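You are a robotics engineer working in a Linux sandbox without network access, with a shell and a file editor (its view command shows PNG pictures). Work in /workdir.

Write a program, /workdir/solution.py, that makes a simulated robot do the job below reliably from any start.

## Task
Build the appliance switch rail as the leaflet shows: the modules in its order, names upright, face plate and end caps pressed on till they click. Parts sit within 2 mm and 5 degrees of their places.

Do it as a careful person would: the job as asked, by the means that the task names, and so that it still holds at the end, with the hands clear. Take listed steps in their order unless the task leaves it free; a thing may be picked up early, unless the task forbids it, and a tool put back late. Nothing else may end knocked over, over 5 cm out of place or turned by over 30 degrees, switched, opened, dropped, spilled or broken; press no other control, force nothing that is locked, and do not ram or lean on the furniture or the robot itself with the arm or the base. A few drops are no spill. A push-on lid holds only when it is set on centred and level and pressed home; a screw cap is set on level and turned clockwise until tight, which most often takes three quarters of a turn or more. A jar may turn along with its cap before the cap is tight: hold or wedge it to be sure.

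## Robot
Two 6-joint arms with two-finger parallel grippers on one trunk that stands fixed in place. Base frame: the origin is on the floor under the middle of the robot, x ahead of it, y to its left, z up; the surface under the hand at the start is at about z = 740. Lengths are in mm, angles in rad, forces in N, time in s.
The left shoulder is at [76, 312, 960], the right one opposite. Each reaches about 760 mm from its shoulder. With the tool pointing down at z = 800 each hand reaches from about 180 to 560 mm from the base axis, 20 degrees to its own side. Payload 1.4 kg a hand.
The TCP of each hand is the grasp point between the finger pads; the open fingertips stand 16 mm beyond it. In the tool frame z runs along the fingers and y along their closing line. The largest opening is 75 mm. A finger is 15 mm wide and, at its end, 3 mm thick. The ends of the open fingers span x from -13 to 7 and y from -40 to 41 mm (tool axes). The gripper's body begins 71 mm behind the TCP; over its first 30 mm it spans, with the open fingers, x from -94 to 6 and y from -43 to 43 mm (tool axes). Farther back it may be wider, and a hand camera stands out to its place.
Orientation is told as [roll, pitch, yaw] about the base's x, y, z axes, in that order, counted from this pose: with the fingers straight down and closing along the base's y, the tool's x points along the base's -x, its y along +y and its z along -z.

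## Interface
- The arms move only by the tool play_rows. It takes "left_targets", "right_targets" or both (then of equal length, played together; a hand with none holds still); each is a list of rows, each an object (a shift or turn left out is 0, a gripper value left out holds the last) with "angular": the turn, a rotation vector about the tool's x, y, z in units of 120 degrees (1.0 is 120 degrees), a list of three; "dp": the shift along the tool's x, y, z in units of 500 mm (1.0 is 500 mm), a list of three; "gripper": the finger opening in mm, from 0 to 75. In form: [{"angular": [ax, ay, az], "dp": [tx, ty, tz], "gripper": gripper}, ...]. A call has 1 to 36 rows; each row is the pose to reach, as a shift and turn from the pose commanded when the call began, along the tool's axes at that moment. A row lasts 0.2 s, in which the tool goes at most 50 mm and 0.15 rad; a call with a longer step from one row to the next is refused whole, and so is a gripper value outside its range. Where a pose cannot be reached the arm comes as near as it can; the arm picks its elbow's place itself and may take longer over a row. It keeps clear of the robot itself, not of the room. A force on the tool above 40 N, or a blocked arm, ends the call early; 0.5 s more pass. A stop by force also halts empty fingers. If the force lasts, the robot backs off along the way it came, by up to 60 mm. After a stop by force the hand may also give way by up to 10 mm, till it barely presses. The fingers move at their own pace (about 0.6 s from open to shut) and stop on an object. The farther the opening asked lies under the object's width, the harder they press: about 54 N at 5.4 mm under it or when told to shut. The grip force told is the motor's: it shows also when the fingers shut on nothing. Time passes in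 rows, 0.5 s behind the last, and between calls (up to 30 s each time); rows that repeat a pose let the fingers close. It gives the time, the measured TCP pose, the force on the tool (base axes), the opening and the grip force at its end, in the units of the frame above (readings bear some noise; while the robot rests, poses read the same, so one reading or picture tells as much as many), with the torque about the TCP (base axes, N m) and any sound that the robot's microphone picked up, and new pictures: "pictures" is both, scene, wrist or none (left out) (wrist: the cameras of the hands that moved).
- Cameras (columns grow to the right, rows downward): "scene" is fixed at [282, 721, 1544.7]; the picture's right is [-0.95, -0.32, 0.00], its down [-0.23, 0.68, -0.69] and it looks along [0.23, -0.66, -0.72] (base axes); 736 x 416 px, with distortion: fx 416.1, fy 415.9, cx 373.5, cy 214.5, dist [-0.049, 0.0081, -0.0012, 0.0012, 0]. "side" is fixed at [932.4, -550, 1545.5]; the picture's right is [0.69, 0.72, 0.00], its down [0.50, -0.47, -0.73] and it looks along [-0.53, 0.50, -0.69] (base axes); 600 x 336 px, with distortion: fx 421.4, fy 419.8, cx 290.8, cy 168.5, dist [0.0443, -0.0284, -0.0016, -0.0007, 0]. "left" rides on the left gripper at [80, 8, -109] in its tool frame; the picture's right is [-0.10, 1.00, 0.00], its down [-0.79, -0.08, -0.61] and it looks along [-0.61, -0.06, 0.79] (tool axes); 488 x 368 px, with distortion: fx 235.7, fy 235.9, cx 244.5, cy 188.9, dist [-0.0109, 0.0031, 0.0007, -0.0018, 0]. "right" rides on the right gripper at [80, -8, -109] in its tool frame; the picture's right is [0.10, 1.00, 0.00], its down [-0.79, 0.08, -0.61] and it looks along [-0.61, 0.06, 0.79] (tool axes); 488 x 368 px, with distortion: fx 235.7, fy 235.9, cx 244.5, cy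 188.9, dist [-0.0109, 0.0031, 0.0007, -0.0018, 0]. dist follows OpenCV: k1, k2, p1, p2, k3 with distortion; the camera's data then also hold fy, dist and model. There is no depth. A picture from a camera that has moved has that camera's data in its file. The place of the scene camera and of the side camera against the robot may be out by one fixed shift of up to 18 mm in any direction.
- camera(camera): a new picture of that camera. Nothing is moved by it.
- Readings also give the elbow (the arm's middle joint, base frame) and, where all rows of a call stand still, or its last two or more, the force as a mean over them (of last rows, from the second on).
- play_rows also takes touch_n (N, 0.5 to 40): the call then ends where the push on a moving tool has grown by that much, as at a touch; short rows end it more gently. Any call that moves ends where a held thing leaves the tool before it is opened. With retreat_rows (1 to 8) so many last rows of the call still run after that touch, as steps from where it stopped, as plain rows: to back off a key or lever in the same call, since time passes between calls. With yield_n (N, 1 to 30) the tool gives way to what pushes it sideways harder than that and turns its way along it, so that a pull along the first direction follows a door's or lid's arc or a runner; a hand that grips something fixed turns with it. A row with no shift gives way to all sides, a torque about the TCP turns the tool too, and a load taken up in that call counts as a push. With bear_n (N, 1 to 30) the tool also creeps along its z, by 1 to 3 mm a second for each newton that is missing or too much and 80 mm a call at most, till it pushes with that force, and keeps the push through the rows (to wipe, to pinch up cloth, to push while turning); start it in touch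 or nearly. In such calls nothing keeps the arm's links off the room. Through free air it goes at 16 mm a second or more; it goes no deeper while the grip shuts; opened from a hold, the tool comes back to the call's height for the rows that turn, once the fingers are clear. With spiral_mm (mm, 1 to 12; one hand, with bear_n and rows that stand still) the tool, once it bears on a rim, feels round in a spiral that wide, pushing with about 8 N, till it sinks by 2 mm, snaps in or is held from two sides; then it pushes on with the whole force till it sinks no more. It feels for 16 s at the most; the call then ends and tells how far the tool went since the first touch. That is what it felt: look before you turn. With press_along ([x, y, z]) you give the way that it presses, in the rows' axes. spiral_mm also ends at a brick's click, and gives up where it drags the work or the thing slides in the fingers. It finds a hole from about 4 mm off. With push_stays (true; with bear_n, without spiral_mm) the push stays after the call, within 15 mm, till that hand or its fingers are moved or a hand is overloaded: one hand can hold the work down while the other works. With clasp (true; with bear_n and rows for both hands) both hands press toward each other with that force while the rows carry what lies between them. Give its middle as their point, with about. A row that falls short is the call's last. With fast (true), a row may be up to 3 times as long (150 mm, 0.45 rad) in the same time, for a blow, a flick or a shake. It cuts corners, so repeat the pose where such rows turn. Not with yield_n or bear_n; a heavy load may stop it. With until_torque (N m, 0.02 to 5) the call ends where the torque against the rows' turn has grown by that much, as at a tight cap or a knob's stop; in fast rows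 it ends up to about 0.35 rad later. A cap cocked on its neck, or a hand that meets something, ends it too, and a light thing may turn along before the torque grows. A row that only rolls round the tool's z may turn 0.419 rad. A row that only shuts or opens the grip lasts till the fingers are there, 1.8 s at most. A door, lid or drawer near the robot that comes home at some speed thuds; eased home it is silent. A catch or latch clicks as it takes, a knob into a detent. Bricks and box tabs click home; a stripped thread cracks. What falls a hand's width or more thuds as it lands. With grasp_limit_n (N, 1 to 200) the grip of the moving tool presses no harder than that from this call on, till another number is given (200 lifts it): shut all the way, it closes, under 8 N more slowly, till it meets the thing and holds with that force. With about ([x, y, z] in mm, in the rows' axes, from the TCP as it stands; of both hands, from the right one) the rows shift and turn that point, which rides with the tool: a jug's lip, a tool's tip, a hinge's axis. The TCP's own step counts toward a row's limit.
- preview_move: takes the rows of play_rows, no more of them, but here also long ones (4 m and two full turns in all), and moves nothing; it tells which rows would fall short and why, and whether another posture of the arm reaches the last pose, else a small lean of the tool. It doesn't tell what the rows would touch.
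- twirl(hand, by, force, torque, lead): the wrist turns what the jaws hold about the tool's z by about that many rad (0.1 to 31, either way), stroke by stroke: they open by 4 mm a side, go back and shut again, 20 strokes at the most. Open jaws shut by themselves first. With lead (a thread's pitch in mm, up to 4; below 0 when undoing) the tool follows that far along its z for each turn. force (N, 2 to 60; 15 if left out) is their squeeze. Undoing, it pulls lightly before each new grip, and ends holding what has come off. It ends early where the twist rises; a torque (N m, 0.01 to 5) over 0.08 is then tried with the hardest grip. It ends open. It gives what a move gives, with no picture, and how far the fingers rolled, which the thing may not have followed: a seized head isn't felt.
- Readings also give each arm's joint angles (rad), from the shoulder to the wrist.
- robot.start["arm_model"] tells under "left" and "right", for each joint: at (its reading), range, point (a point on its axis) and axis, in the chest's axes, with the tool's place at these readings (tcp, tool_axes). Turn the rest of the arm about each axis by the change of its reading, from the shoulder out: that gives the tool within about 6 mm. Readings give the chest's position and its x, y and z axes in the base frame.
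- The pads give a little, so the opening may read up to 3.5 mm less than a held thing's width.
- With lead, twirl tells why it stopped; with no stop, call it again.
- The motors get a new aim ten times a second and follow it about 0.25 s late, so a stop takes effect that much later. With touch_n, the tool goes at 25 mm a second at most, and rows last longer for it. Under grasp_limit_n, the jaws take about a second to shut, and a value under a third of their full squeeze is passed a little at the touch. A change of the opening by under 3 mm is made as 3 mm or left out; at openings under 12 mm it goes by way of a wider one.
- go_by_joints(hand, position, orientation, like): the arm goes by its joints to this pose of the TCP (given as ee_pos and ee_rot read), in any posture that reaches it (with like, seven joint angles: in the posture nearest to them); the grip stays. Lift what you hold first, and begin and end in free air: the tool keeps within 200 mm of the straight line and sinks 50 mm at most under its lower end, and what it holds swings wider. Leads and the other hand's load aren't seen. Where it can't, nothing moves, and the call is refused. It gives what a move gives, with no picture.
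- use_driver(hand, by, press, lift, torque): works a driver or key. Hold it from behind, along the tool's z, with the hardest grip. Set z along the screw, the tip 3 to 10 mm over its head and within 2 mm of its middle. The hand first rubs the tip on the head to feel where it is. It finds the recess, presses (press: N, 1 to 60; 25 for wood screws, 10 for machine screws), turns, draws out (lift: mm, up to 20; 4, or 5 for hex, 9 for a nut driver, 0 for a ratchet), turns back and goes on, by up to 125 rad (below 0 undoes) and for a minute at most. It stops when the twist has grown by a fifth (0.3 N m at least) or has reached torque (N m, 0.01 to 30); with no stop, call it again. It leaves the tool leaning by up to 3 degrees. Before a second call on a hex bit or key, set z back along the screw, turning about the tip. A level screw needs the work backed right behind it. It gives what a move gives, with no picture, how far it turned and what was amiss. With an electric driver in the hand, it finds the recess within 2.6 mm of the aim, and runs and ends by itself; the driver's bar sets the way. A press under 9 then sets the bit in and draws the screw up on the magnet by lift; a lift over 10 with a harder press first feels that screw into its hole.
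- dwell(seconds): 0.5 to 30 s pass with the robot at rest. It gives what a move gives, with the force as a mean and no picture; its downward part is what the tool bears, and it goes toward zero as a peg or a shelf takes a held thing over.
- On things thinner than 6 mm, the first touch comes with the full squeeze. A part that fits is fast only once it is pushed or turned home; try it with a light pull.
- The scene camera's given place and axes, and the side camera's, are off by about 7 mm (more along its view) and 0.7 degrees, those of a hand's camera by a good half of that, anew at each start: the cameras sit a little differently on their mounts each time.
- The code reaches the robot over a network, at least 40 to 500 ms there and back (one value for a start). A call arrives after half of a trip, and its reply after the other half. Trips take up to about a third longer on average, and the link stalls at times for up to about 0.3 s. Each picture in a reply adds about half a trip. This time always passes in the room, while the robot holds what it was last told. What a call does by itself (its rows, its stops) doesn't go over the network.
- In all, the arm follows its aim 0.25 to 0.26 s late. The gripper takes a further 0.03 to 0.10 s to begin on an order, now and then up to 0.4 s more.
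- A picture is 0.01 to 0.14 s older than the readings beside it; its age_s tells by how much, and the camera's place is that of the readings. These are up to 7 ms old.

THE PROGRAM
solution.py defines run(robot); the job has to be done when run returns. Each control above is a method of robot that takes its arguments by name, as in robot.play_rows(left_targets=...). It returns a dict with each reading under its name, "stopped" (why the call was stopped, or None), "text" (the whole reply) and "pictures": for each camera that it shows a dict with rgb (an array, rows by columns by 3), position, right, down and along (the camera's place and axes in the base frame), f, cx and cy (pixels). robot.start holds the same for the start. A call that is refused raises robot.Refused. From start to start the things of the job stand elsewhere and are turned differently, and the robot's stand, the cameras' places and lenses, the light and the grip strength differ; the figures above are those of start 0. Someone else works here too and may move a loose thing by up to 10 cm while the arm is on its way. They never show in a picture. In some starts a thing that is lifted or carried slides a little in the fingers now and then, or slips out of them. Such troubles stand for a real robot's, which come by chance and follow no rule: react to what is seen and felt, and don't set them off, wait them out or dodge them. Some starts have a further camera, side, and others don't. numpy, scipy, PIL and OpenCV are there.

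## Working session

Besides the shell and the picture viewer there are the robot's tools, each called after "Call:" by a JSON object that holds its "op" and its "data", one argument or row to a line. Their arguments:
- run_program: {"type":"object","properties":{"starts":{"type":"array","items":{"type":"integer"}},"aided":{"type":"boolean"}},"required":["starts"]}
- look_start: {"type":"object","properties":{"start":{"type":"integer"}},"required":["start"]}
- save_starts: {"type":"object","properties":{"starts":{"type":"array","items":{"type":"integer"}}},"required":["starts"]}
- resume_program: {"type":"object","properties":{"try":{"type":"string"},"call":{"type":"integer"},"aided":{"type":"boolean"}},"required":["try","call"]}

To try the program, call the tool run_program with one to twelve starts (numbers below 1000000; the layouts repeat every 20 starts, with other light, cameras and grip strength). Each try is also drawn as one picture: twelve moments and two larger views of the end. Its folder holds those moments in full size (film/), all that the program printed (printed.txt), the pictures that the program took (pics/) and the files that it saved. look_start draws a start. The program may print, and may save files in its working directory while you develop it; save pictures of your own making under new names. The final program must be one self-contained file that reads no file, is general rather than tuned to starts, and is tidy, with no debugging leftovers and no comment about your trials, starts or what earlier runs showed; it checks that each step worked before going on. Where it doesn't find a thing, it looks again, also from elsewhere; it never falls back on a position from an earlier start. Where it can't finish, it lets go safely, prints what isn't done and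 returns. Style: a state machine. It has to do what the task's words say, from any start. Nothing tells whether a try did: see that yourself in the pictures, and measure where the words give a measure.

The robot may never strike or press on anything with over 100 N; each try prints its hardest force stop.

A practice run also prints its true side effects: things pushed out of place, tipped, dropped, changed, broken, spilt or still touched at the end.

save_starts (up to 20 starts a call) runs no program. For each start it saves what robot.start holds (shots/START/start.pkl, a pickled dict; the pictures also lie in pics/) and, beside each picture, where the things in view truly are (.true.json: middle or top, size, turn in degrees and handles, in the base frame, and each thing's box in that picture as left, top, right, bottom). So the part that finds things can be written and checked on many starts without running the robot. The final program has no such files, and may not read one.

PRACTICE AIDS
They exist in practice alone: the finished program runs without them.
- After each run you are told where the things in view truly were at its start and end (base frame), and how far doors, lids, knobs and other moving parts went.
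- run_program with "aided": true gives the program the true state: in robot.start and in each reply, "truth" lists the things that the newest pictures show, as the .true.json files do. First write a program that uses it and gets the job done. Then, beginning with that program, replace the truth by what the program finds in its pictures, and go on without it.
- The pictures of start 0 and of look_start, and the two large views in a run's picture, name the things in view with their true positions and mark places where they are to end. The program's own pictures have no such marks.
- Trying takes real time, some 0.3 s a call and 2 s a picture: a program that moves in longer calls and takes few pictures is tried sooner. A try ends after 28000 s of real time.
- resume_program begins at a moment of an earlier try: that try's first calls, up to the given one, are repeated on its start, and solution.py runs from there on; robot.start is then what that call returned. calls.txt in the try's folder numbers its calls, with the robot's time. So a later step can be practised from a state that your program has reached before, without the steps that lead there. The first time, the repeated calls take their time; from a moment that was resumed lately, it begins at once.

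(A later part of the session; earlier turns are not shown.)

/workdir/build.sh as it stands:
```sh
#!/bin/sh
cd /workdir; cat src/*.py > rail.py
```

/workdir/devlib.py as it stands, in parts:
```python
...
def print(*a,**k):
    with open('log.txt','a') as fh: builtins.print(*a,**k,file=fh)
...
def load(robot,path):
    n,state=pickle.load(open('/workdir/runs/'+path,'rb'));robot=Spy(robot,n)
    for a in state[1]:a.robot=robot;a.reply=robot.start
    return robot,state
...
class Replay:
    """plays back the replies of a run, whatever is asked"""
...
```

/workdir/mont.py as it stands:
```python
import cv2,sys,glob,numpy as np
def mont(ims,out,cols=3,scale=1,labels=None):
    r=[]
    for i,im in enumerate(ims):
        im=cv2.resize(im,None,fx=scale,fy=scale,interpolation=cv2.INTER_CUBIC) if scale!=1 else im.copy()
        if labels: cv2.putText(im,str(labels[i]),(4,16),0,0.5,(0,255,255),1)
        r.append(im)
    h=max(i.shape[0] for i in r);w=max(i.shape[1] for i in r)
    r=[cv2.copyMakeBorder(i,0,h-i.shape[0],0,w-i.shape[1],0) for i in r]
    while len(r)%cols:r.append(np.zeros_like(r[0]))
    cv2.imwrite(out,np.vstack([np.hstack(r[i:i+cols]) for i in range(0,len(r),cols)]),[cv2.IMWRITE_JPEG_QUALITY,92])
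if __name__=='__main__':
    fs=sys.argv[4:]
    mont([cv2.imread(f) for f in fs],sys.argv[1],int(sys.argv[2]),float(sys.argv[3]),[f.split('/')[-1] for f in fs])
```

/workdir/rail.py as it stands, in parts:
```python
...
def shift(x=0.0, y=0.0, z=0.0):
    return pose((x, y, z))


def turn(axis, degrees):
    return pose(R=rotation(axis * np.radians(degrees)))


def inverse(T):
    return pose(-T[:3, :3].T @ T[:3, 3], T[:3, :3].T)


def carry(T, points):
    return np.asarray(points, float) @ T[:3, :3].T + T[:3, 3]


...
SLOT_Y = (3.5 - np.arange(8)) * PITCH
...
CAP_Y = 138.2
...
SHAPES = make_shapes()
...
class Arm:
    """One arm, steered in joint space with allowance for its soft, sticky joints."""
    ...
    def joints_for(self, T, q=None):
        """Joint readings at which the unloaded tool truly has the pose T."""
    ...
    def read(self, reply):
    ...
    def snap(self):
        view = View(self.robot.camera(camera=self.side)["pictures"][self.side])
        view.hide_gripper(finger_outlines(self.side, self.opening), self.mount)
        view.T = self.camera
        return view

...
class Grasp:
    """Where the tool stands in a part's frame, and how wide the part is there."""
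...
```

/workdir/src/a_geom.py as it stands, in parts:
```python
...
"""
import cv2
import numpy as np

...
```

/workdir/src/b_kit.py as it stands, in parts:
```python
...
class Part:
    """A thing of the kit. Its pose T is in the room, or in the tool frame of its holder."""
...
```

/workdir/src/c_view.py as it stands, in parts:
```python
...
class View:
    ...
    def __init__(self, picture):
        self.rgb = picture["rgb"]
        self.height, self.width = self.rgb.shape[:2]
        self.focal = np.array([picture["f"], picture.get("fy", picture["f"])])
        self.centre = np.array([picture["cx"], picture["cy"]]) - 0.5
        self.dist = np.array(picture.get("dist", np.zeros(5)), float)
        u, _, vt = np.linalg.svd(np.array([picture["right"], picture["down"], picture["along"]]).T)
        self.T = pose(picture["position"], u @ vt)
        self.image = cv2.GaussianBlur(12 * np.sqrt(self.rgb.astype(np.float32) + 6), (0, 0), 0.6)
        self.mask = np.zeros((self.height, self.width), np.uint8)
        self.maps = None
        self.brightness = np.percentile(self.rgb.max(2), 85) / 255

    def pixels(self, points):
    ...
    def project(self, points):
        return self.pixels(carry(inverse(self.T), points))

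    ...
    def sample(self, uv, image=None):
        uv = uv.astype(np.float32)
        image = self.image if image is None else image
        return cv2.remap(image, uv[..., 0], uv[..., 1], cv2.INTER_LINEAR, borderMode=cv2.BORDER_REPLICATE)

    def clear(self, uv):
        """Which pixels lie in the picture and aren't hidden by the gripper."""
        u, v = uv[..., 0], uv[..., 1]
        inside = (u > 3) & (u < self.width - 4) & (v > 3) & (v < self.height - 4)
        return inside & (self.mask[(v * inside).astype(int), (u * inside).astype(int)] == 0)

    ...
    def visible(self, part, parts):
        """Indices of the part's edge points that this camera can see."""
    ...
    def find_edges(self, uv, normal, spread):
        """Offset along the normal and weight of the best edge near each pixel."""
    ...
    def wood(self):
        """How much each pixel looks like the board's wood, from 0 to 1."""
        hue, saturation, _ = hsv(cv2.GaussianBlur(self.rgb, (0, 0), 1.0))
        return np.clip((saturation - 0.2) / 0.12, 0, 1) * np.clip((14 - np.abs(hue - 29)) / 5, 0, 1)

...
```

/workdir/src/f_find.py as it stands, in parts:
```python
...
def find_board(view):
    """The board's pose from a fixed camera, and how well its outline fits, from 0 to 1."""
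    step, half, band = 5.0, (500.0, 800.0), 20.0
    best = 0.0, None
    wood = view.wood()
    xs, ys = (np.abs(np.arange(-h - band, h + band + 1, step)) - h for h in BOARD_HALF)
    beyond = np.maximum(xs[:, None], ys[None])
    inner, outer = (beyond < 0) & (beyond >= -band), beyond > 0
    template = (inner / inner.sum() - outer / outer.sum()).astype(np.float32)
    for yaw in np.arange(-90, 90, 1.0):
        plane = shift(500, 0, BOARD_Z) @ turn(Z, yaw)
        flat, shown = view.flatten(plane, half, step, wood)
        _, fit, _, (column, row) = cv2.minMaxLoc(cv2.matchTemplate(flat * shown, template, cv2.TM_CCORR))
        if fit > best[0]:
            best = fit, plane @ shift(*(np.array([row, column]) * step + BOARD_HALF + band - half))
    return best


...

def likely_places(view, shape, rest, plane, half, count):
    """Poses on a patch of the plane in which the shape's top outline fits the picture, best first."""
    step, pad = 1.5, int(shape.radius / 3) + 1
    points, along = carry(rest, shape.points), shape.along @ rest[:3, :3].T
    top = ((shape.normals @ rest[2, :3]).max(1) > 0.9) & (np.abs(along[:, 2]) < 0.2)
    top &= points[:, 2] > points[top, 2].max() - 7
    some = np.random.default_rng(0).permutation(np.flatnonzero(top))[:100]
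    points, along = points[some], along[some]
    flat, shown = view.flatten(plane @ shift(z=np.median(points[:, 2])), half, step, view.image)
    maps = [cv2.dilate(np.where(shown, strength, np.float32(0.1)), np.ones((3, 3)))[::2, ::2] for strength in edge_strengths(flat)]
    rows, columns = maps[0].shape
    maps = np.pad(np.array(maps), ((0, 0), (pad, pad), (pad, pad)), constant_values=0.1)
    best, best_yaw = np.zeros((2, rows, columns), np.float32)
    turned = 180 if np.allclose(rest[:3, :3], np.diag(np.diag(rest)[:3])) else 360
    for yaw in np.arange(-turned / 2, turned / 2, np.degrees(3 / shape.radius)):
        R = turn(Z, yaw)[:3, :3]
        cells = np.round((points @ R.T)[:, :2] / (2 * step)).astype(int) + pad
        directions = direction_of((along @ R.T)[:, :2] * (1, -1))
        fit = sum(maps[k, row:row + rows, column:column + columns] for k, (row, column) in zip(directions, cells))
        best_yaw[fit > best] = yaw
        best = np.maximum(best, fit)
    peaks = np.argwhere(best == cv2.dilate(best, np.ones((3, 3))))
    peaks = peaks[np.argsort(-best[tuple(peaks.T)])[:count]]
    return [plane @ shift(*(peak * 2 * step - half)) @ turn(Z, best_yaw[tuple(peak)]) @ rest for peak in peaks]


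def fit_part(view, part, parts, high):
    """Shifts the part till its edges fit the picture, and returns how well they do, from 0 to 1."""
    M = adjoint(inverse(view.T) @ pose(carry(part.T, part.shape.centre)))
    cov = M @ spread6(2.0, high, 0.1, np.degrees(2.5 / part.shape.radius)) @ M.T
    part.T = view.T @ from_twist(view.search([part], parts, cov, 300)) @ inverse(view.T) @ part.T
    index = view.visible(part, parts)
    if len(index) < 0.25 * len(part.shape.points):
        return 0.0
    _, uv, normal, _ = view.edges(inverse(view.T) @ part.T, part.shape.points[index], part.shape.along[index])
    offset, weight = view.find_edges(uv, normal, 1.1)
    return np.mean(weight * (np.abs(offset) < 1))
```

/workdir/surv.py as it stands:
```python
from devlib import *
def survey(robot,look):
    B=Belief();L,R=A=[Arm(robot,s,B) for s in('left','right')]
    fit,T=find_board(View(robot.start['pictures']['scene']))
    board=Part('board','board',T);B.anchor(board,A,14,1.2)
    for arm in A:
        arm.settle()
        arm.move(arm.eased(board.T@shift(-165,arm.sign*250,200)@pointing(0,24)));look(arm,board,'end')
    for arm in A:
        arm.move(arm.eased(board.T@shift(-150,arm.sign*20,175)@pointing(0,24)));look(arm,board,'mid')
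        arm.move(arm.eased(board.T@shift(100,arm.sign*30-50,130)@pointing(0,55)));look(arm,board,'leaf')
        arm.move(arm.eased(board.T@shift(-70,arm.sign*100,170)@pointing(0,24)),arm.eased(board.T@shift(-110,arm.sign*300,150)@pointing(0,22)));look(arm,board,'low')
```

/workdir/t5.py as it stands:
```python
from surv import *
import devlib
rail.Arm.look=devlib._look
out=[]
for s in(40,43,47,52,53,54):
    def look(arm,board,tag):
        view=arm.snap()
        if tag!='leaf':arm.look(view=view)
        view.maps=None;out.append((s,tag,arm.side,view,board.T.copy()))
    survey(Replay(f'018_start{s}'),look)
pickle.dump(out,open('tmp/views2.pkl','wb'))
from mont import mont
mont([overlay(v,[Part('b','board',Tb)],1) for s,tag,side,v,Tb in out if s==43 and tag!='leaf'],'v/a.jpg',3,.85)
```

View /workdir/v/a.jpg

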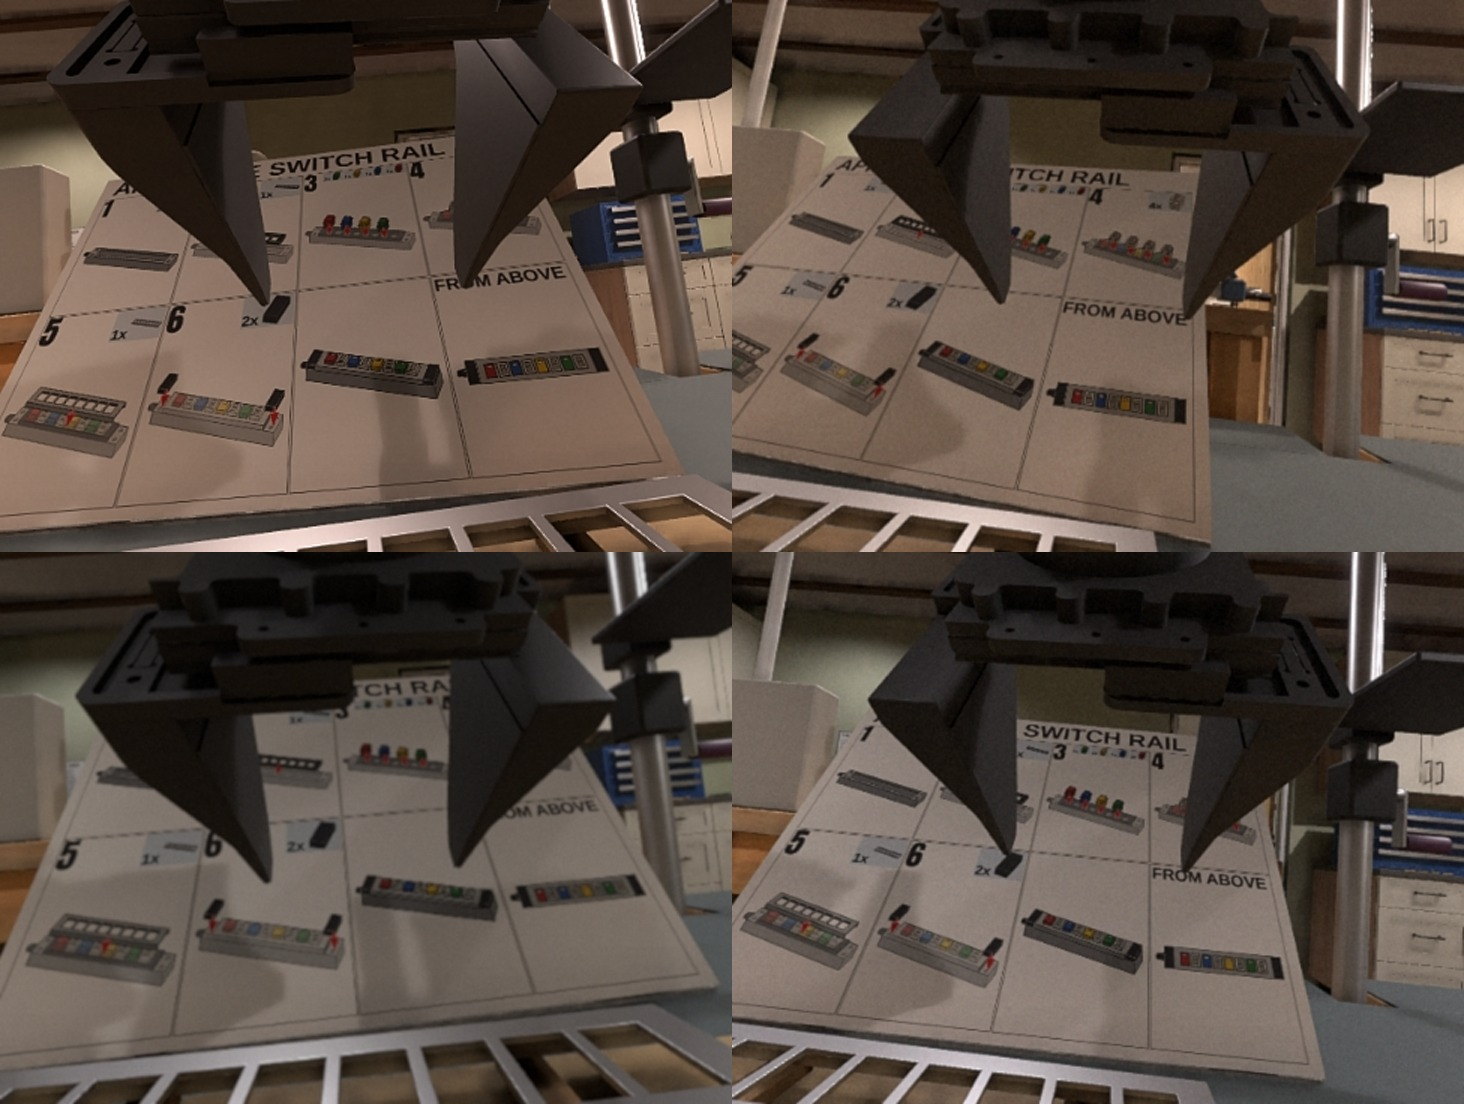

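```bash
cd /workdir && python3 - <<'E'
s=open('src/f_find.py').read()
a=s.index('HUES =');b=s.index('def likely_places')
s=s[:a]+'''# Colours as log(red / green), log(blue / green) and a share of log(green), against pale grey.
TINTS = {"red": (1.07, -0.2, -0.4), "yellow": (0.2, -1.0, -0.05), "green": (-0.58, -0.64, -0.18),
         "blue": (-0.3, 0.55, -0.24), "pale": (0.02, -0.03, 0.0), "dark": (0.04, -0.02, -0.27), "wood": (0.13, -0.23, -0.04)}
COLOURS = ("red", "yellow", "green", "blue")


def tint(rgb):
    red, green, blue = np.moveaxis(np.log(np.asarray(rgb, np.float32) + 3), -1, 0)
    return np.stack([red - green, blue - green, 0.3 * green], -1)


def colours_at(view, points):
    return view.sample(view.project(points)[None], view.rgb)[0].astype(float)


def colour_of(view, part, parts):
    """Name of the colour that the part's faces have in the picture; the board's wood sets the white."""
    index, shape = view.visible(part, parts), part.shape
    rays = carry(inverse(part.world), view.T[:3, 3]) - shape.points[index]
    normals = shape.normals[index]
    facing = np.einsum("nkj,nj->nk", normals, rays) > 0.3 * np.linalg.norm(rays, axis=1, keepdims=True)
    inside = (shape.points[index, None] - 2.5 * normals[:, ::-1])[facing]
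    if len(inside) < 10 or view.wood_colour is None:
        return None
    seen = tint(np.median(colours_at(view, carry(part.world, inside)), axis=0)) - tint(view.wood_colour) + TINTS["wood"]
    return min(TINTS, key=lambda name: np.linalg.norm(seen - TINTS[name]))


'''+s[b:]
a=s.index('    offset, weight = view.find_edges(uv, normal, 1.1)')
s=s[:a]+'''    offset, weight = view.find_edges(uv, normal, 1.1)
    good = weight * (np.abs(offset) < 1)
    if part.shape.radius < 100:
        return good.mean()
    stretch = np.digitize(part.shape.points[index, 1], (-100, 100))
    return np.mean([(good[stretch == k].sum() + 1) / ((stretch == k).sum() + 4) for k in range(3)])


def footprint(part):
    """Centre, size and turn of the rectangle that the part covers, as OpenCV takes them."""
    return cv2.minAreaRect(carry(part.world, part.shape.points)[:, :2].astype(np.float32))


def overlap(a, b):
    return cv2.rotatedRectangleIntersection(footprint(a), footprint(b))[0] != cv2.INTERSECT_NONE


def candidates(view, kind, rest, plane, half, parts, high):
    """(fit, colour, pose) of what looks like a part of this kind on a patch of the plane, best first."""
    found = []
    for T in likely_places(view, SHAPES[kind], rest, plane, half, 10 if SHAPES[kind].radius > 100 else 60):
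        trial = Part(kind, kind, T)
        fit = fit_part(view, trial, parts + [trial], high)
        if fit > 0.4:
            found.append((fit, colour_of(view, trial, parts + [trial]), trial))
    return sorted(found, key=lambda entry: -entry[0])


def gland_first(view, T):
    """The trough's pose T, turned round if its black gland is seen at the other end."""
    spots = [carry(T, [(x, end * y, 20) for x in (-3, 0, 3) for y in (156, 160, 164)]) for end in (1, -1)]
    ahead, behind = (np.median(colours_at(view, points)) for points in spots)
    return T if ahead < behind else T @ turn(Z, 180)


def read_leaflet(view):
    """What goes into each slot, from the gland on, by the leaflet's drawings; None if that isn't clear."""
    rgb = cv2.GaussianBlur(view.rgb, (0, 0), 1.0)
    shade = tint(rgb) - tint(cv2.morphologyEx(cv2.GaussianBlur(rgb, (0, 0), 1.5), cv2.MORPH_CLOSE, np.ones((31, 31))))
    ink = cv2.GaussianBlur(-shade[..., 2] / 0.3, (0, 0), 2.0)
    blots = np.argwhere((ink == cv2.dilate(ink, np.ones((7, 7)))) & (ink > 0.7) & (view.mask == 0))[:, ::-1].astype(float)
    first, second = (blots[index] for index in np.triu_indices(len(blots), 1))
    span = np.linalg.norm(first - second, axis=1)
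    hues = np.array([TINTS[name][:2] for name in COLOURS])
    hues /= np.linalg.norm(hues, axis=1, keepdims=True)
    stops = np.r_[SLOT_Y, 162, -162] / CAP_Y
    readings = {}
    for a, b in zip(first[(span > 55) & (span < 170)], second[(span > 55) & (span < 170)]):
        for perspective in (-0.08, -0.04, 0, 0.04, 0.08):
            uv = (a + b) / 2 + np.outer((stops + perspective) / (1 + perspective * stops), (a - b) / 2)
            samples = view.sample(uv[None], shade)[0]
            strength = samples[:8, :2] @ hues.T
            slots = strength.argmax(0)
            gland = (samples[9, 2] - samples[8, 2]) / 0.3
            if len(set(slots)) == 4 and abs(gland) > 0.3:
                order = ["fuse"] * 8
                for name, slot in zip(COLOURS, slots):
                    order[slot] = name
                order = tuple(order if gland > 0 else order[::-1])
                clarity = strength.max(0).min() - np.abs(np.delete(strength, slots, 0)).max()
                readings[order] = max(readings.get(order, 0), clarity)
    ranked = sorted(readings.values())[::-1] + [0, 0]
    return max(readings, key=readings.get) if ranked[0] > 0.12 and ranked[0] > 2 * ranked[1] else None
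'''
open('src/f_find.py','w').write(s)
s=open('src/c_view.py').read()
s=s.replace('''        self.brightness = np.percentile(self.rgb.max(2), 85) / 255
''','''        wooden = self.wood() > 0.9
        self.wood_colour = np.percentile(self.rgb[wooden], 60, axis=0) if wooden.sum() > 2000 else None
''')
open('src/c_view.py','w').write(s)
E
./build.sh; cat > t9.py <<'E'
from devlib import *
src=open('src/f_find.py').read();src=src[src.index('def read_leaflet'):].replace("    ranked =","    print(len(blots),[(''.join(w[0] if w!='fuse' else '-' for w in k),round(float(v),2)) for k,v in sorted(readings.items(),key=lambda e:-e[1])[:3]])\n    ranked =");exec(src)
for f in('tmp/views2.pkl','tmp/views.pkl'):
  for s,tag,side,v,*_ in pickle.load(open(f,'rb')):
    if 'leaf' in tag:
        t=time.time();print(s,tag,side,end=' ');r=read_leaflet(v)
E
python3 t9.py
```

```text
40 leaf left 54 [('r-b-y-g-', 0.29), ('---gy-br', 0.25), ('----rbyg', 0.23)]
40 leaf right 59 [('r-b-y-g-', 0.3), ('----rbyg', 0.16), ('-r-b--gy', 0.09)]
43 leaf left 82 [('r-b-y-g-', 0.63), ('----rbyg', 0.43), ('-g-y-b-r', 0.42)]
43 leaf right 71 [('r-b-y-g-', 0.62), ('----rbyg', 0.43), ('--r-by-g', 0.3)]
47 leaf left 69 [('-g-y-b-r', 0.36), ('r-b-y-g-', 0.33), ('---gy-br', 0.23)]
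47 leaf right 85 [('r-b-y-g-', 0.52), ('--r-by-g', 0.35), ('----rbyg', 0.26)]
52 leaf left 60 [('-g-y-b-r', 0.46), ('r-b-y-g-', 0.4), ('----rbyg', 0.34)]
52 leaf right 74 [('r-b-y-g-', 0.47), ('----rbyg', 0.42), ('--r-by-g', 0.26)]
53 leaf left 59 [('r-b-y-g-', 0.57), ('-g-y-b-r', 0.5), ('--r-by-g', 0.35)]
53 leaf right 56 [('r-b-y-g-', 0.58), ('----rbyg', 0.41), ('--r-by-g', 0.27)]
54 leaf left 51 [('r-b-y-g-', 0.57), ('----rbyg', 0.46), ('--r-by-g', 0.26)]
54 leaf right 73 [('r-b-y-g-', 0.6), ('----rbyg', 0.37), ('-rbyg---', 0.31)]
20 leaf left 66 [('r-b-y-g-', 0.45), ('-g-y-b-r', 0.34), ('---gy-br', 0.18)]
20 leaf left 78 [('r-b-y-g-', 0.45), ('----rbyg', 0.43), ('-g-y-b-r', 0.42)]
23 leaf left 61 [('-g-y-b-r', 0.53), ('---gy-br', 0.17), ('byg----r', 0.05)]
23 leaf left 62 [('r-b-y-g-', 0.52), ('-g---rby', 0.37), ('--r-by-g', 0.36)]
25 leaf left 58 [('-g-y-b-r', 0.3), ('byg----r', 0.03), ('-gyr---b', 0.02)]
25 leaf left 65 [('r-b-y-g-', 0.44), ('-g-y-b-r', 0.4), ('---gy-br', 0.2)]
27 leaf left 51 [('-g-y-b-r', 0.12), ('byg----r', 0.05), ('gyb--r--', 0.01)]
27 leaf left 53 [('r-b-y-g-', 0.55), ('-g-y-b-r', 0.3), ('---rby-g', 0.16)]
30 leaf left 52 [('r-b-y-g-', 0.36), ('--r-by-g', 0.15), ('---rby-g', 0.1)]
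30 leaf left 72 [('r-b-y-g-', 0.46), ('--r-by-g', 0.25), ('---rby-g', 0.08)]
33 leaf left 58 [('r-b-y-g-', 0.41), ('-g-y-b-r', 0.15), ('---gy-br', 0.15)]
33 leaf left 64 [('r-b-y-g-', 0.53), ('--r-by-g', 0.27), ('---rby-g', 0.05)]
34 leaf left 61 [('-g-y-b-r', 0.13), ('r---gyb-', 0.02), ('bg----yr', 0.02)]
34 leaf left 63 [('r-b-y-g-', 0.5), ('--r-by-g', 0.22), ('---gy-br', 0.17)]
36 leaf left 67 [('r-b-y-g-', 0.6), ('----rbyg', 0.48), ('b--r-y-g', 0.18)]
36 leaf left 48 [('r-b-y-g-', 0.41), ('----rbyg', 0.29), ('--r-by-g', 0.27)]
39 leaf left 69 [('r-b-y-g-', 0.44), ('-g-y-b-r', 0.4), ('---rby-g', 0.19)]
39 leaf left 50 [('---gy-br', 0.28), ('---rby-g', 0.07), ('yb-r---g', 0.01)]
```

```bash
cd /workdir && python3 - <<'E'
s=open('src/f_find.py').read()
a=s.index('def read_leaflet')
s=s[:a]+'''def read_leaflet(view):
    """What goes into each slot, from the gland on, by the drawing from above; None if it isn't seen."""
    rgb = cv2.GaussianBlur(view.rgb, (0, 0), 1.0)
    shade = tint(rgb) - tint(cv2.morphologyEx(cv2.GaussianBlur(rgb, (0, 0), 1.5), cv2.MORPH_CLOSE, np.ones((31, 31))))
    ink = -shade[..., 2] / 0.3
    smooth = cv2.GaussianBlur(ink, (0, 0), 2.0)
    blots = np.argwhere((smooth == cv2.dilate(smooth, np.ones((7, 7)))) & (smooth > 0.6) & (view.mask == 0))[:, ::-1]
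    hues = np.array([TINTS[name][:2] for name in COLOURS])
    hues /= np.linalg.norm(hues, axis=1, keepdims=True)
    black = [(x, y) for x in (-12, 0, 12) for y in (CAP_Y, -CAP_Y)]
    paper = [(x, y) for x in (-47, 47) for y in np.linspace(-CAP_Y, CAP_Y, 9)]
    best = 0.15, None
    for (a, b), perspective in product(permutations(blots, 2), (-0.06, -0.03, 0, 0.03, 0.06)):
        if not 55 < np.linalg.norm(a - b) < 170:
            continue

        def at(image, points):
            x, y = np.transpose(points) / CAP_Y
            y, half = (y + perspective) / (1 + perspective * y), (a - b) / 2
            return view.sample(((a + b) / 2 + np.outer(y, half) + np.outer(x, (half[1], -half[0])))[None], image)[0]

        gland, beyond = at(ink, [(0, 161), (0, -168)])
        if at(ink, black).min() < 0.5 or at(ink, paper).max() > 0.3 or gland < beyond + 0.3:
            continue
        strength = at(shade, [(0, y) for y in SLOT_Y])[:, :2] @ hues.T
        slots = dict(zip(strength.argmax(0), COLOURS))
        clarity = strength.max(0).min() - np.abs(np.delete(strength, list(slots), 0)).max()
        if len(slots) == 4 and clarity > best[0]:
            best = clarity, [slots.get(slot, "pale") for slot in range(8)]
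    return best[1]
'''
open('src/f_find.py','w').write(s)
s=open('src/a_geom.py').read()
s=s.replace('import cv2\n','from itertools import permutations, product\n\nimport cv2\n',1)
open('src/a_geom.py','w').write(s)
E
./build.sh; cat > t9.py <<'E'
from devlib import *
src=open('src/f_find.py').read();src=src[src.index('def read_leaflet'):].replace("return best[1]","return best");exec(src)
for f in('tmp/views2.pkl','tmp/views.pkl'):
  for s,tag,side,v,*_ in pickle.load(open(f,'rb')):
    if 'leaf' in tag:
        t=time.time();c,r=read_leaflet(v);print(s,side,round(float(c),2),''.join(w[0] for w in r or []),round(time.time()-t,1),end=' | ')
E
python3 t9.py
```

```text
40 left 0.33 rpbpypgp 0.4 | 40 right 0.3 rpbpypgp 0.4 | 43 left 0.63 rpbpypgp 0.7 | 43 right 0.62 rpbpypgp 0.6 | 47 left 0.35 rpbpypgp 0.6 | 47 right 0.52 rpbpypgp 0.8 | 52 left 0.39 rpbpypgp 0.4 | 52 right 0.48 rpbpypgp 0.8 | 53 left 0.58 rpbpypgp 0.4 | 53 right 0.6 rpbpypgp 0.3 | 54 left 0.57 rpbpypgp 0.4 | 54 right 0.6 rpbpypgp 0.7 | 20 left 0.44 rpbpypgp 0.7 | 20 left 0.45 rpbpypgp 0.7 | 23 left 0.15  0.7 | 23 left 0.52 rpbpypgp 0.5 | 25 left 0.15  0.5 | 25 left 0.44 rpbpypgp 0.5 | 27 left 0.15  0.5 | 27 left 0.57 rpbpypgp 0.5 | 30 left 0.37 rpbpypgp 0.6 | 30 left 0.46 rpbpypgp 0.7 | 33 left 0.41 rpbpypgp 0.5 | 33 left 0.53 rpbpypgp 0.5 | 34 left 0.15  0.5 | 34 left 0.48 rpbpypgp 0.5 | 36 left 0.6 rpbpypgp 0.6 | 36 left 0.48 rpbpypgp 0.3 | 39 left 0.45 rpbpypgp 0.6 | 39 left 0.15  0.4 | 
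```

```bash
cd /workdir && grep -h "==" runs/011_start1/printed.txt | cut -c1-150; cat > t10.py <<'E'
from surv import *
import devlib
rail.Arm.look=devlib._look
st=[]
for s in(40,43,47,52,53,54):
    keep={}
    def look(arm,board,tag):
        view=arm.snap()
        if tag!='leaf':arm.look(view=view)
        keep[arm.side]=arm;keep['b']=board
    survey(Replay(f'018_start{s}'),look)
    for k in('left','right'):keep[k].robot=None
    st.append(keep)
pickle.dump(st,open('tmp/arms.pkl','wb'))
E
python3 t10.py; cat > t11.py <<'E'
from devlib import *
st=pickle.load(open('tmp/arms.pkl','rb'))
np.set_printoptions(precision=2,suppress=True,linewidth=200)
print(st[0]['left'].limits)
def row(name,side,p,tip,yaw,tilts):
    out=[]
    for t in tilts:
        e=[];m=[]
        for k in st:
            a=k[side];T=k['b'].T@shift(p[0]-568,p[1]-45,p[2]-752)@Grasp(tip,yaw,t,0,0).T
            try:q=a.joints_for(T,a.zero);e.append(q[2]);m.append(np.minimum(q-a.limits[0],a.limits[1]-q).min())
            except OutOfReach:e.append(0);m.append(0)
        out.append(f'{t}:{min(e):.2f}-{max(e):.2f}/{min(m):.2f}')
    print(name,side,'  '.join(out))
row('plate','left',(656,45,760),(-2,103,9.5),0,(28,33,36,40,44))
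row('plate-30','left',(656,45,760),(-2,103,9.5),-15,(28,33,36,40,44))
row('grid','left',(571,45,760),(1,0,7),0,(20,24,28,32,36))
row('gridin','left',(484,45,778),(1,0,7),0,(20,24,28,32,36))
for k in range(8):
    for side,sg in(('left',1),('right',-1)):
        if (k<7 if sg>0 else k>2):row(f'slot{k}',side,(484,45+SLOT_Y[k],765.5),(0,0,34),-90*sg,(0,5,10,15,20))
row('blue','left',(568,415,752),(0,0,34),-90,(0,5,10,15,20))
row('fuse3','right',(568,-325,752),(0,0,34),90,(0,5,10,15,20))
row('fuse2','left',(493,380,752),(0,0,34),-90,(0,5,10,15,20))
row('capL','left',(493,445,754),(0,0,14.5),-90,(0,5,10,15,20))
row('capR','right',(493,-355,754),(0,0,14.5),90,(0,5,10,15,20))
row('platein','left',(484,45,786),(0,0,3.5),-90,(0,5,10,15,20))
row('platespot','left',(390,215,740),(0,0,3.5),-90,(0,5,10,15,20))
E
python3 t11.py
```

```text
== over [-4.2  1.9 33.1 -0.  -7.1 -0.5] edge [-5.5  2.  31.1] F [-2.   1.8 -0.9] [([478.0, 48.0, 826.0], 0.0, 7, [815.0, 836.0])]
== hover [-0.6 -0.1 16.3  0.2 -7.9 -0.1] edge [-2.1 -0.2 14. ] F [ 1.4 -1.6 -1.2] [([481.0, 46.0, 809.0], 0.0, 8, [798.0, 821.0])]
== down [-2.   0.8 12.1 -0.  -7.5  0.4] edge [-3.4  0.7 10. ] F [ 1.5 -0.9 -1. ] [([480.0, 47.0, 805.0], 1.0, 8, [794.0, 816.0])]
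== wiggle [-3.   0.3 11.  -0.1 -7.7 -0.3] edge [-4.4  0.4  8.8] F [ 0.3 -2.   0.2] [([479.0, 45.0, 804.0], 0.0, 8, [793.0, 815.0])]
== x [ 0.9  0.7  8.9  0.4 -8.  -0.1] edge [-0.6  0.6  6.6] F [-4.6  1.4 -0.3] [([484.0, 46.0, 802.0], 0.0, 8, [790.0, 813.0])]
== level [-0.6 -0.7  0.1 -0.6 -0.1  0.1] edge [-0.6 -0.6  0.1] F [ 1.6 -1.4  5.1] [([484.0, 46.0, 794.0], 0.0, 0, [787.0, 801.0])]
== 8 [-1.  -1.1 -0.1 -0.6  0.3  0.1] edge [-0.9 -1.  -0. ] F [ 1.  -1.1  8. ] [([484.0, 46.0, 794.0], 0.0, 0, [787.0, 801.0])]
== 14 [-0.9 -1.3 -0.2 -0.5  0.6  0.1] edge [-0.8 -1.2 -0.1] F [-0.7  2.7 12.2] [([484.0, 46.0, 794.0], 0.0, 0, [787.0, 801.0])]
== 20 [-1.1 -1.3 -0.6 -0.7  0.2  0.1] edge [-1.1 -1.2 -0.5] F [ 2.  -0.1 17.6] [([484.0, 46.0, 794.0], 0.0, 0, [787.0, 801.0])]
[[-2.58 -1.54  0.03 -1.54  0.03 -2.06]
 [ 3.02  2.06  3.05  1.54  3.11  2.06]]
plate left 28:0.00-0.86/0.00  33:0.56-1.09/0.52  36:0.79-1.20/0.76  40:0.99-1.32/0.93  44:1.14-1.43/0.98
plate-30 left 28:0.00-0.88/0.00  33:0.63-1.10/0.60  36:0.84-1.22/0.81  40:1.04-1.34/0.95  44:1.19-1.45/1.00
grid left 20:0.00-0.91/0.00  24:0.51-1.08/0.47  28:0.81-1.21/0.78  32:1.00-1.34/0.95  36:1.15-1.44/1.02
gridin left 20:1.23-1.50/0.79  24:1.35-1.60/0.91  28:1.46-1.69/1.03  32:1.56-1.77/1.15  36:1.65-1.85/1.14
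slot0 left 0:1.11-1.32/0.40  5:1.19-1.38/0.47  10:1.25-1.44/0.52  15:1.31-1.49/0.57  20:1.37-1.53/0.62
slot1 left 0:0.99-1.23/0.34  5:1.08-1.30/0.42  10:1.17-1.37/0.49  15:1.24-1.43/0.56  20:1.31-1.48/0.61
slot2 left 0:0.82-1.11/0.26  5:0.95-1.20/0.36  10:1.06-1.28/0.45  15:1.15-1.36/0.53  20:1.23-1.42/0.60
slot3 left 0:0.54-0.96/0.12  5:0.76-1.08/0.28  10:0.91-1.18/0.39  15:1.03-1.27/0.48  20:1.14-1.35/0.57
slot3 right 0:0.00-0.00/0.00  5:0.00-0.00/0.00  10:0.00-0.00/0.00  15:0.00-0.00/0.00  20:0.00-0.59/0.00
slot4 left 0:0.00-0.76/0.00  5:0.40-0.92/0.10  10:0.71-1.05/0.30  15:0.88-1.16/0.42  20:1.02-1.26/0.53
slot4 right 0:0.00-0.00/0.00  5:0.00-0.00/0.00  10:0.00-0.00/0.00  15:0.00-0.64/0.00  20:0.47-0.85/0.28
slot5 left 0:0.00-0.35/0.00  5:0.00-0.70/0.00  10:0.00-0.89/0.00  15:0.67-1.03/0.33  20:0.86-1.14/0.47
slot5 right 0:0.00-0.00/0.00  5:0.00-0.00/0.00  10:0.00-0.69/0.00  15:0.54-0.88/0.26  20:0.78-1.02/0.42
slot6 left 0:0.00-0.00/0.00  5:0.00-0.00/0.00  10:0.00-0.65/0.00  15:0.00-0.85/0.00  20:0.62-1.01/0.37
slot6 right 0:0.00-0.48/0.00  5:0.00-0.74/0.00  10:0.60-0.91/0.23  15:0.81-1.04/0.38  20:0.95-1.15/0.49
slot7 right 0:0.00-0.80/0.00  5:0.67-0.95/0.22  10:0.84-1.06/0.34  15:0.97-1.17/0.45  20:1.08-1.25/0.53
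blue left 0:0.59-0.92/0.21  5:0.48-0.86/0.14  10:0.00-0.80/0.00  15:0.00-0.71/0.00  20:0.00-0.58/0.00
fuse3 right 0:0.55-0.91/0.15  5:0.55-0.91/0.14  10:0.53-0.90/0.12  15:0.48-0.88/0.09  20:0.00-0.85/0.00
fuse2 left 0:1.42-1.55/0.37  5:1.40-1.53/0.34  10:1.37-1.50/0.30  15:1.34-1.47/0.26  20:1.30-1.43/0.22
capL left 0:1.37-1.50/0.23  5:1.33-1.45/0.19  10:1.27-1.40/0.16  15:1.21-1.34/0.12  20:1.14-1.27/0.07
capR right 0:1.41-1.55/0.45  5:1.40-1.54/0.41  10:1.38-1.52/0.37  15:1.36-1.50/0.33  20:1.33-1.47/0.29
platein left 0:0.00-0.89/0.00  5:0.67-1.03/0.25  10:0.85-1.14/0.38  15:0.99-1.23/0.49  20:1.10-1.32/0.58
platespot left 0:1.92-2.05/0.82  5:1.96-2.08/0.78  10:2.00-2.11/0.74  15:2.02-2.13/0.70  20:2.04-2.15/0.66
```

```bash
cd /workdir && python3 t5.py && cat > t6.py <<'E'
from devlib import *
V=pickle.load(open('tmp/views2.pkl','rb'))
truth={'trough':[(484,45,752)],'grid':[(571,45,760)],'plate':[(656,45,760)],'cap':[(493,445,754),(493,-355,754)],'module':[(493,-225,752),(493,250,752),(568,415,752),(493,380,752),(493,315,752),(568,-325,752),(493,-160,752),(493,-290,752)]}
cols={'trough':['pale'],'grid':['dark'],'plate':['pale'],'cap':['dark'],'module':['pale','red','green','blue','yellow']}
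for s,tag,side,v,Tb in V:
    if tag=='leaf':continue
    line=f'{s} {tag} {side[0]}: '
    big=[Part(k,k,Tb@shift(*(np.array(truth[k][0])-(568,45,752)))) for k in('trough','grid','plate')]
    for kind in truth:
        z={'grid':6,'plate':6,'cap':2}.get(kind,0);small=kind in('cap','module')
        good={};bad=0
        for f,c,p in candidates(v,kind,np.eye(4),Tb@shift(z=z),(135,440),big if small else [],3 if z else .5):
            pos=(inverse(Tb)@p.T)[:3,3]+(568,45,752);q=min(truth[kind],key=lambda q:np.linalg.norm(pos-q))
            if small and any(overlap(p,b) for b in big):continue
            if np.linalg.norm(pos-q)<10:good.setdefault(q,(f,c))
            elif c in cols[kind] and all(np.linalg.norm((pos-q)[:2])>(25 if small else 0) for k in('cap','module') for q in truth[k]):bad=max(bad,f)
        line+=kind[:2]+' '+','.join(f'{f*100:.0f}{c[0]}' for f,c in good.values())+(f' X{bad*100:.0f}' if bad else '')+' | '
    print(line)
E
python3 t6.py
```

```text
40 end l: tr 69p X59 | gr 85d X43 | pl 74p | ca 96w X71 | mo 87b,81p,71p,70y | 
40 end r: tr 69p X51 | gr 47d | pl 68p X54 | ca 94w X78 | mo 80r,78g,56p,50p | 
40 mid l: tr 92p X63 | gr 74d | pl 72p X57 | ca  X75 | mo 91g,69p X58 | 
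40 low l: tr  | gr  | pl 71p X53 | ca 89p X70 | mo 90b,82p,72p,72y X42 | 
40 mid r: tr 74p X59 | gr 58d | pl 75p X56 | ca  X75 | mo 72g,49p | 
40 low r: tr  X55 | gr 56d | pl 61p X50 | ca 91d X54 | mo 69r,69g,64p,47p | 
43 end l: tr 55p X55 | gr 88d X46 | pl 77p X47 | ca 97d | mo 90b,78p,76y,70p | 
43 end r: tr 88p X71 | gr 79d X45 | pl 81p X57 | ca 96w X76 | mo 84g,79r,61p,59p | 
43 mid l: tr 92p X64 | gr 76d X44 | pl 62p X55 | ca  X75 | mo 84g,70p X55 | 
43 low l: tr  | gr  | pl 82p X59 | ca 82d X58 | mo 81p,79p,73b,69y X47 | 
43 mid r: tr 90p X64 | gr 63d | pl 70p X54 | ca  X77 | mo 86g,69p X61 | 
43 low r: tr  X72 | gr 61d | pl 80p X66 | ca 89d X62 | mo 85r,82g,71p | 
47 end l: tr 77p X64 | gr 88d X49 | pl 78p | ca 95w X66 | mo 83b,73y,71p,67p | 
47 end r: tr 74p X62 | gr 85d | pl 67p X58 | ca 93w X72 | mo 78r,76g,73p,63p | 
47 mid l: tr 89p X66 | gr 78d X44 | pl 74p X59 | ca  X77 | mo 93g,77y,64p | 
47 low l: tr  X46 | gr 66d | pl 69p X53 | ca 94d | mo 91b,86p,79p,73y | 
47 mid r: tr 93p X65 | gr 86d X45 | pl 63p X59 | ca  X76 | mo 87g,65p | 
47 low r: tr  X59 | gr 63d X44 | pl 84p X54 | ca 93d X56 | mo 79r,79p,76g,71p | 
52 end l: tr 47p X54 | gr 59d X46 | pl  | ca 75d X70 | mo 58p,50p,49w | 
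52 end r: tr 87p X62 | gr 70d X43 | pl 76p X54 | ca 95d X57 | mo 90r,82g,71p,54p | 
52 mid l: tr 85p X53 | gr 73d X41 | pl 72p X55 | ca  X75 | mo 51p | 
52 low l: tr  | gr  | pl  | ca 94w | mo 68p,62y,58p | 
52 mid r: tr 90p X61 | gr 87d X42 | pl 74p X63 | ca  X77 | mo 86g,80r,70y,55p | 
52 low r: tr  X60 | gr 64d X40 | pl 79p X60 | ca 95d X61 | mo 83r,74g,71p,53p | 
53 end l: tr 60p X59 | gr 88d X51 | pl 79p X48 | ca 96w X70 | mo 89b,70p,65p,60y | 
53 end r: tr 83p X64 | gr 74d X40 | pl 54p | ca 96d X72 | mo 81r,79g,69p,57p | 
53 mid l: tr 89p X61 | gr 91d X52 | pl 62p | ca  X75 | mo 90g,88r,67p X53 | 
53 low l: tr  | gr 62d X42 | pl 72p X43 | ca 89d X70 | mo 89b,77y,76p,71p X42 | 
53 mid r: tr 90p X61 | gr 73d X50 | pl 69p X59 | ca  X78 | mo 79g,71r,63p | 
53 low r: tr  X65 | gr 65d | pl 85p X59 | ca 96d X42 | mo 80p,80r,78g,58p | 
54 end l: tr 51p X52 | gr 77d | pl  | ca 94w X73 | mo 78b,67p,63y,59p | 
54 end r: tr 71p X58 | gr 66d X44 | pl 71p X51 | ca 96d X73 | mo 83r,75g,66p,54p | 
54 mid l: tr 80p X59 | gr 59d | pl 59p X46 | ca  X77 | mo 82g,55p | 
54 low l: tr  | gr  | pl 54p X49 | ca 88d | mo 89b,69p,65y,63p | 
54 mid r: tr 92p X64 | gr 81d X46 | pl 74p X58 | ca  X75 | mo 86g,78r,58p | 
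54 low r: tr  X59 | gr 65d | pl 80p X53 | ca 91d | mo 81p,74r,73g,54p | 
```

```bash
cd /workdir && cat > t12.py <<'E'
from devlib import *
exec(open('t6.py').read().split('for s,tag')[0])
np.set_printoptions(precision=2,suppress=True,linewidth=200)
for s,tag,side,v,Tb in V:
    if tag=='leaf' or s not in(40,43,52):continue
    big=[Part(k,k,Tb@shift(*(np.array(truth[k][0])-(568,45,752)))) for k in('trough','grid','plate')]
    line=f'{s} {tag} {side[0]}: '
    for kind in('cap','module'):
        done=[]
        for f,c,p in candidates(v,kind,np.eye(4),Tb@shift(z=2*(kind=='cap')),(135,440),big,1.5 if kind=='cap' else .5):
            pos=(inverse(Tb)@p.T)[:3,3]+(568,45,752)
            if any(overlap(p,b) for b in big+done):continue
            ok=min(np.linalg.norm(pos-q) for q in truth[kind])<10
            if f<.5 or (ok and kind=='module'):
                if ok:done.append(p)
                continue
            if not ok and min(np.linalg.norm((pos-q)[:2]) for k in('cap','module') for q in truth[k])<25:continue
            done.append(p)
            top=carry(p.T,[(x,y,p.shape.boxes[:,1,2].max()) for x in(-12,-6,0,6,12) for y in(-6,0,6)])
            t=tint(np.median(colours_at(v,top),0))-tint(v.wood_colour)+TINTS['wood']
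            line+=f"{kind[0]}{'' if ok else 'X'} {f:.2f} {pos[:2].round()} {t} | "
    print(line)
E
python3 t12.py
```

```text
40 end l: c 0.97 [494. 446.] [-0.07  0.12 -0.06] | cX 0.73 [532. 113.] [ 0.11 -0.09 -0.44] | cX 0.70 [532. -14.] [ 0.14 -0.26 -0.48] | cX 0.70 [531.  42.] [ 0.12 -0.18 -0.42] | 
40 end r: c 0.95 [ 494. -355.] [-0.07  0.07 -0.14] | cX 0.78 [531.  52.] [ 0.12 -0.23 -0.48] | cX 0.71 [533. -60.] [ 0.19  0.01 -0.48] | cX 0.61 [531. 106.] [ 0.13 -0.25 -0.5 ] | 
40 mid l: cX 0.76 [533. 118.] [ 0.13 -0.12 -0.43] | cX 0.75 [533.  49.] [ 0.17 -0.14 -0.51] | cX 0.69 [535. -41.] [ 0.19 -0.21 -0.45] | mX 0.59 [532.  14.] [-0.01  0.04 -0.1 ] | mX 0.56 [531.  85.] [0.01 0.04 0.  ] | mX 0.52 [532. -33.] [ 0.    0.08 -0.14] | 
40 low l: c 0.85 [494. 446.] [-0.09  0.11 -0.06] | cX 0.64 [531. 157.] [ 0.11 -0.23 -0.46] | cX 0.57 [655. 306.] [-0.13  0.07 -0.08] | 
40 mid r: cX 0.75 [532. -47.] [ 0.13 -0.29 -0.48] | cX 0.74 [531.  54.] [ 0.08 -0.17 -0.42] | cX 0.70 [534. 134.] [ 0.03 -0.04 -0.43] | 
40 low r: c 0.92 [ 493. -355.] [-0.03  0.06 -0.17] | cX 0.71 [532. -54.] [ 0.25 -0.25 -0.57] | 
43 end l: c 0.97 [493. 445.] [-0.05  0.11 -0.08] | cX 0.71 [532.  34.] [ 0.16 -0.18 -0.42] | cX 0.68 [532. -20.] [ 0.18 -0.16 -0.4 ] | 
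43 end r: c 0.96 [ 494. -355.] [-0.04  0.07 -0.14] | cX 0.75 [533. 106.] [ 0.29 -0.34 -0.58] | cX 0.75 [532. -12.] [ 0.18 -0.27 -0.49] | cX 0.53 [ 665. -108.] [-0.11  0.03 -0.03] | 
43 mid l: cX 0.75 [534.  47.] [ 0.22 -0.36 -0.55] | cX 0.74 [534. 102.] [ 0.22 -0.31 -0.47] | cX 0.57 [532. -47.] [ 0.22 -0.23 -0.47] | mX 0.59 [531.  13.] [ 0.04  0.03 -0.1 ] | mX 0.55 [531. 132.] [ 0.04 -0.09  0.01] | mX 0.54 [531.  60.] [-0.01 -0.03 -0.  ] | 
43 low l: c 0.80 [494. 446.] [-0.04  0.12 -0.08] | cX 0.68 [532. 148.] [ 0.18 -0.19 -0.49] | 
43 mid r: cX 0.76 [535.  28.] [ 0.12 -0.15 -0.44] | cX 0.75 [535. 136.] [ 0.12 -0.17 -0.4 ] | cX 0.69 [533. -32.] [ 0.08 -0.28 -0.49] | cX 0.67 [532.  82.] [ 0.1  -0.07 -0.42] | mX 0.61 [532.  78.] [ 0.04 -0.04 -0.01] | mX 0.60 [532. 126.] [ 0.06  0.05 -0.06] | mX 0.56 [532.   6.] [-0.03  0.   -0.05] | mX 0.55 [533. -41.] [ 0.03 -0.04 -0.13] | 
43 low r: c 0.95 [ 493. -356.] [-0.04  0.05 -0.15] | cX 0.64 [530. -61.] [ 0.15 -0.35 -0.5 ] | cX 0.57 [ 518. -294.] [-0.03 -0.03  0.12] | 
52 end l: c 0.85 [493. 445.] [-0.07  0.1  -0.17] | cX 0.73 [533. -25.] [ 0.13 -0.24 -0.41] | cX 0.70 [532.  43.] [ 0.14 -0.22 -0.39] | cX 0.66 [531. 112.] [ 0.11 -0.21 -0.34] | cX 0.54 [500. 408.] [ 0.09 -0.2   0.01] | 
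52 end r: c 0.95 [ 494. -356.] [-0.07  0.11 -0.21] | cX 0.64 [532. -38.] [ 0.18 -0.15 -0.5 ] | cX 0.61 [534.  59.] [ 0.16 -0.23 -0.43] | 
52 mid l: cX 0.76 [532. 118.] [ 0.17 -0.19 -0.55] | cX 0.76 [533.  49.] [ 0.14 -0.41 -0.59] | cX 0.67 [532.  -4.] [ 0.33 -0.3  -0.73] | 
52 low l: c 0.88 [494. 445.] [-0.07  0.09 -0.21] | cX 0.55 [518. 385.] [-0.    0.02  0.08] | 
52 mid r: cX 0.76 [534.  20.] [ 0.03 -0.11 -0.53] | cX 0.70 [534. 124.] [ 0.09 -0.09 -0.48] | cX 0.70 [532. -49.] [ 0.11 -0.15 -0.58] | 
52 low r: c 0.95 [ 495. -356.] [-0.07  0.08 -0.22] | cX 0.65 [532. -47.] [ 0.17 -0.33 -0.57] | cX 0.53 [ 519. -295.] [-0.03  0.02  0.04] | 
```

```bash
cd /workdir && cat runs/010_start13/printed.txt | cut -c1-220 | head -20; ls runs/010_start13/*.jpg; python3 mont.py v/a.jpg 2 0.7 $(ls runs/010_start13/o*.jpg | tail -4)
```

```text
look 2 right corr [ 3.  -4.3  1.7 -1.3  3.7 -4.5] board:196/1.00 trough:573/0.93 grid:888/0.92 plate:629/0.98 red:141/0.89 fuse3:154/0.86 green:154/0.85 fuse4:155/0.84 capR:120/0.95 cpu 0.4
look 5 left corr [ 0.5 -2.1 -3.4  3.4 -2.4 -3.6] board:210/0.98 trough:714/0.93 grid:888/0.98 plate:799/0.98 fuse1:168/0.94 blue:158/0.89 fuse2:163/0.85 yellow:161/0.98 green:45/1.00 capL:120/0.95 cpu 0.4
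look 7 left corr [ 7.4  1.2 -3.2 -0.1  0.2  0. ] board:57/0.68 grid:238/0.98 plate:663/0.95 cpu 0.2
look 9 left corr [ 1.3  1.7  0.5 -0.   0.1  0. ] board:57/0.68 grid:207/0.97 plate:638/0.92 cpu 0.2
look 11 left corr [-3.3 -1.7  2.9  0.6  0.3 -0.7] board:24/0.88 grid:164/0.46 plate:583/0.31 cpu 0.3
look 13 left corr [ 4.2  0.7 -2.8 -0.7 -0.   0.3] board:24/0.88 grid:257/0.73 plate:579/0.91 cpu 0.3
Traceback (most recent call last):
  File "solution.py", line 12, in run
    G=Grasp((-2,103,9.5),0,33,43.85,58);take(L,pl,G);print('plate',L.opening,tw(G.T@pl.T))
                                        ~~~~^^^^^^^^
  File "/workdir/rail.py", line 807, in take
    home_in(arm, lambda: part.T @ grasp.T, 2.2)
    ~~~~~~~^^^^^^^^^^^^^^^^^^^^^^^^^^^^^^^^^^^^
  File "/workdir/rail.py", line 794, in home_in
    arm.move(goal(), pace=14)
    ~~~~~~~~^^^^^^^^^^^^^^^^^
runs/010_start13/o002.jpg
runs/010_start13/o005.jpg
runs/010_start13/o007.jpg
runs/010_start13/o009.jpg
runs/010_start13/o011.jpg
runs/010_start13/o013.jpg
```

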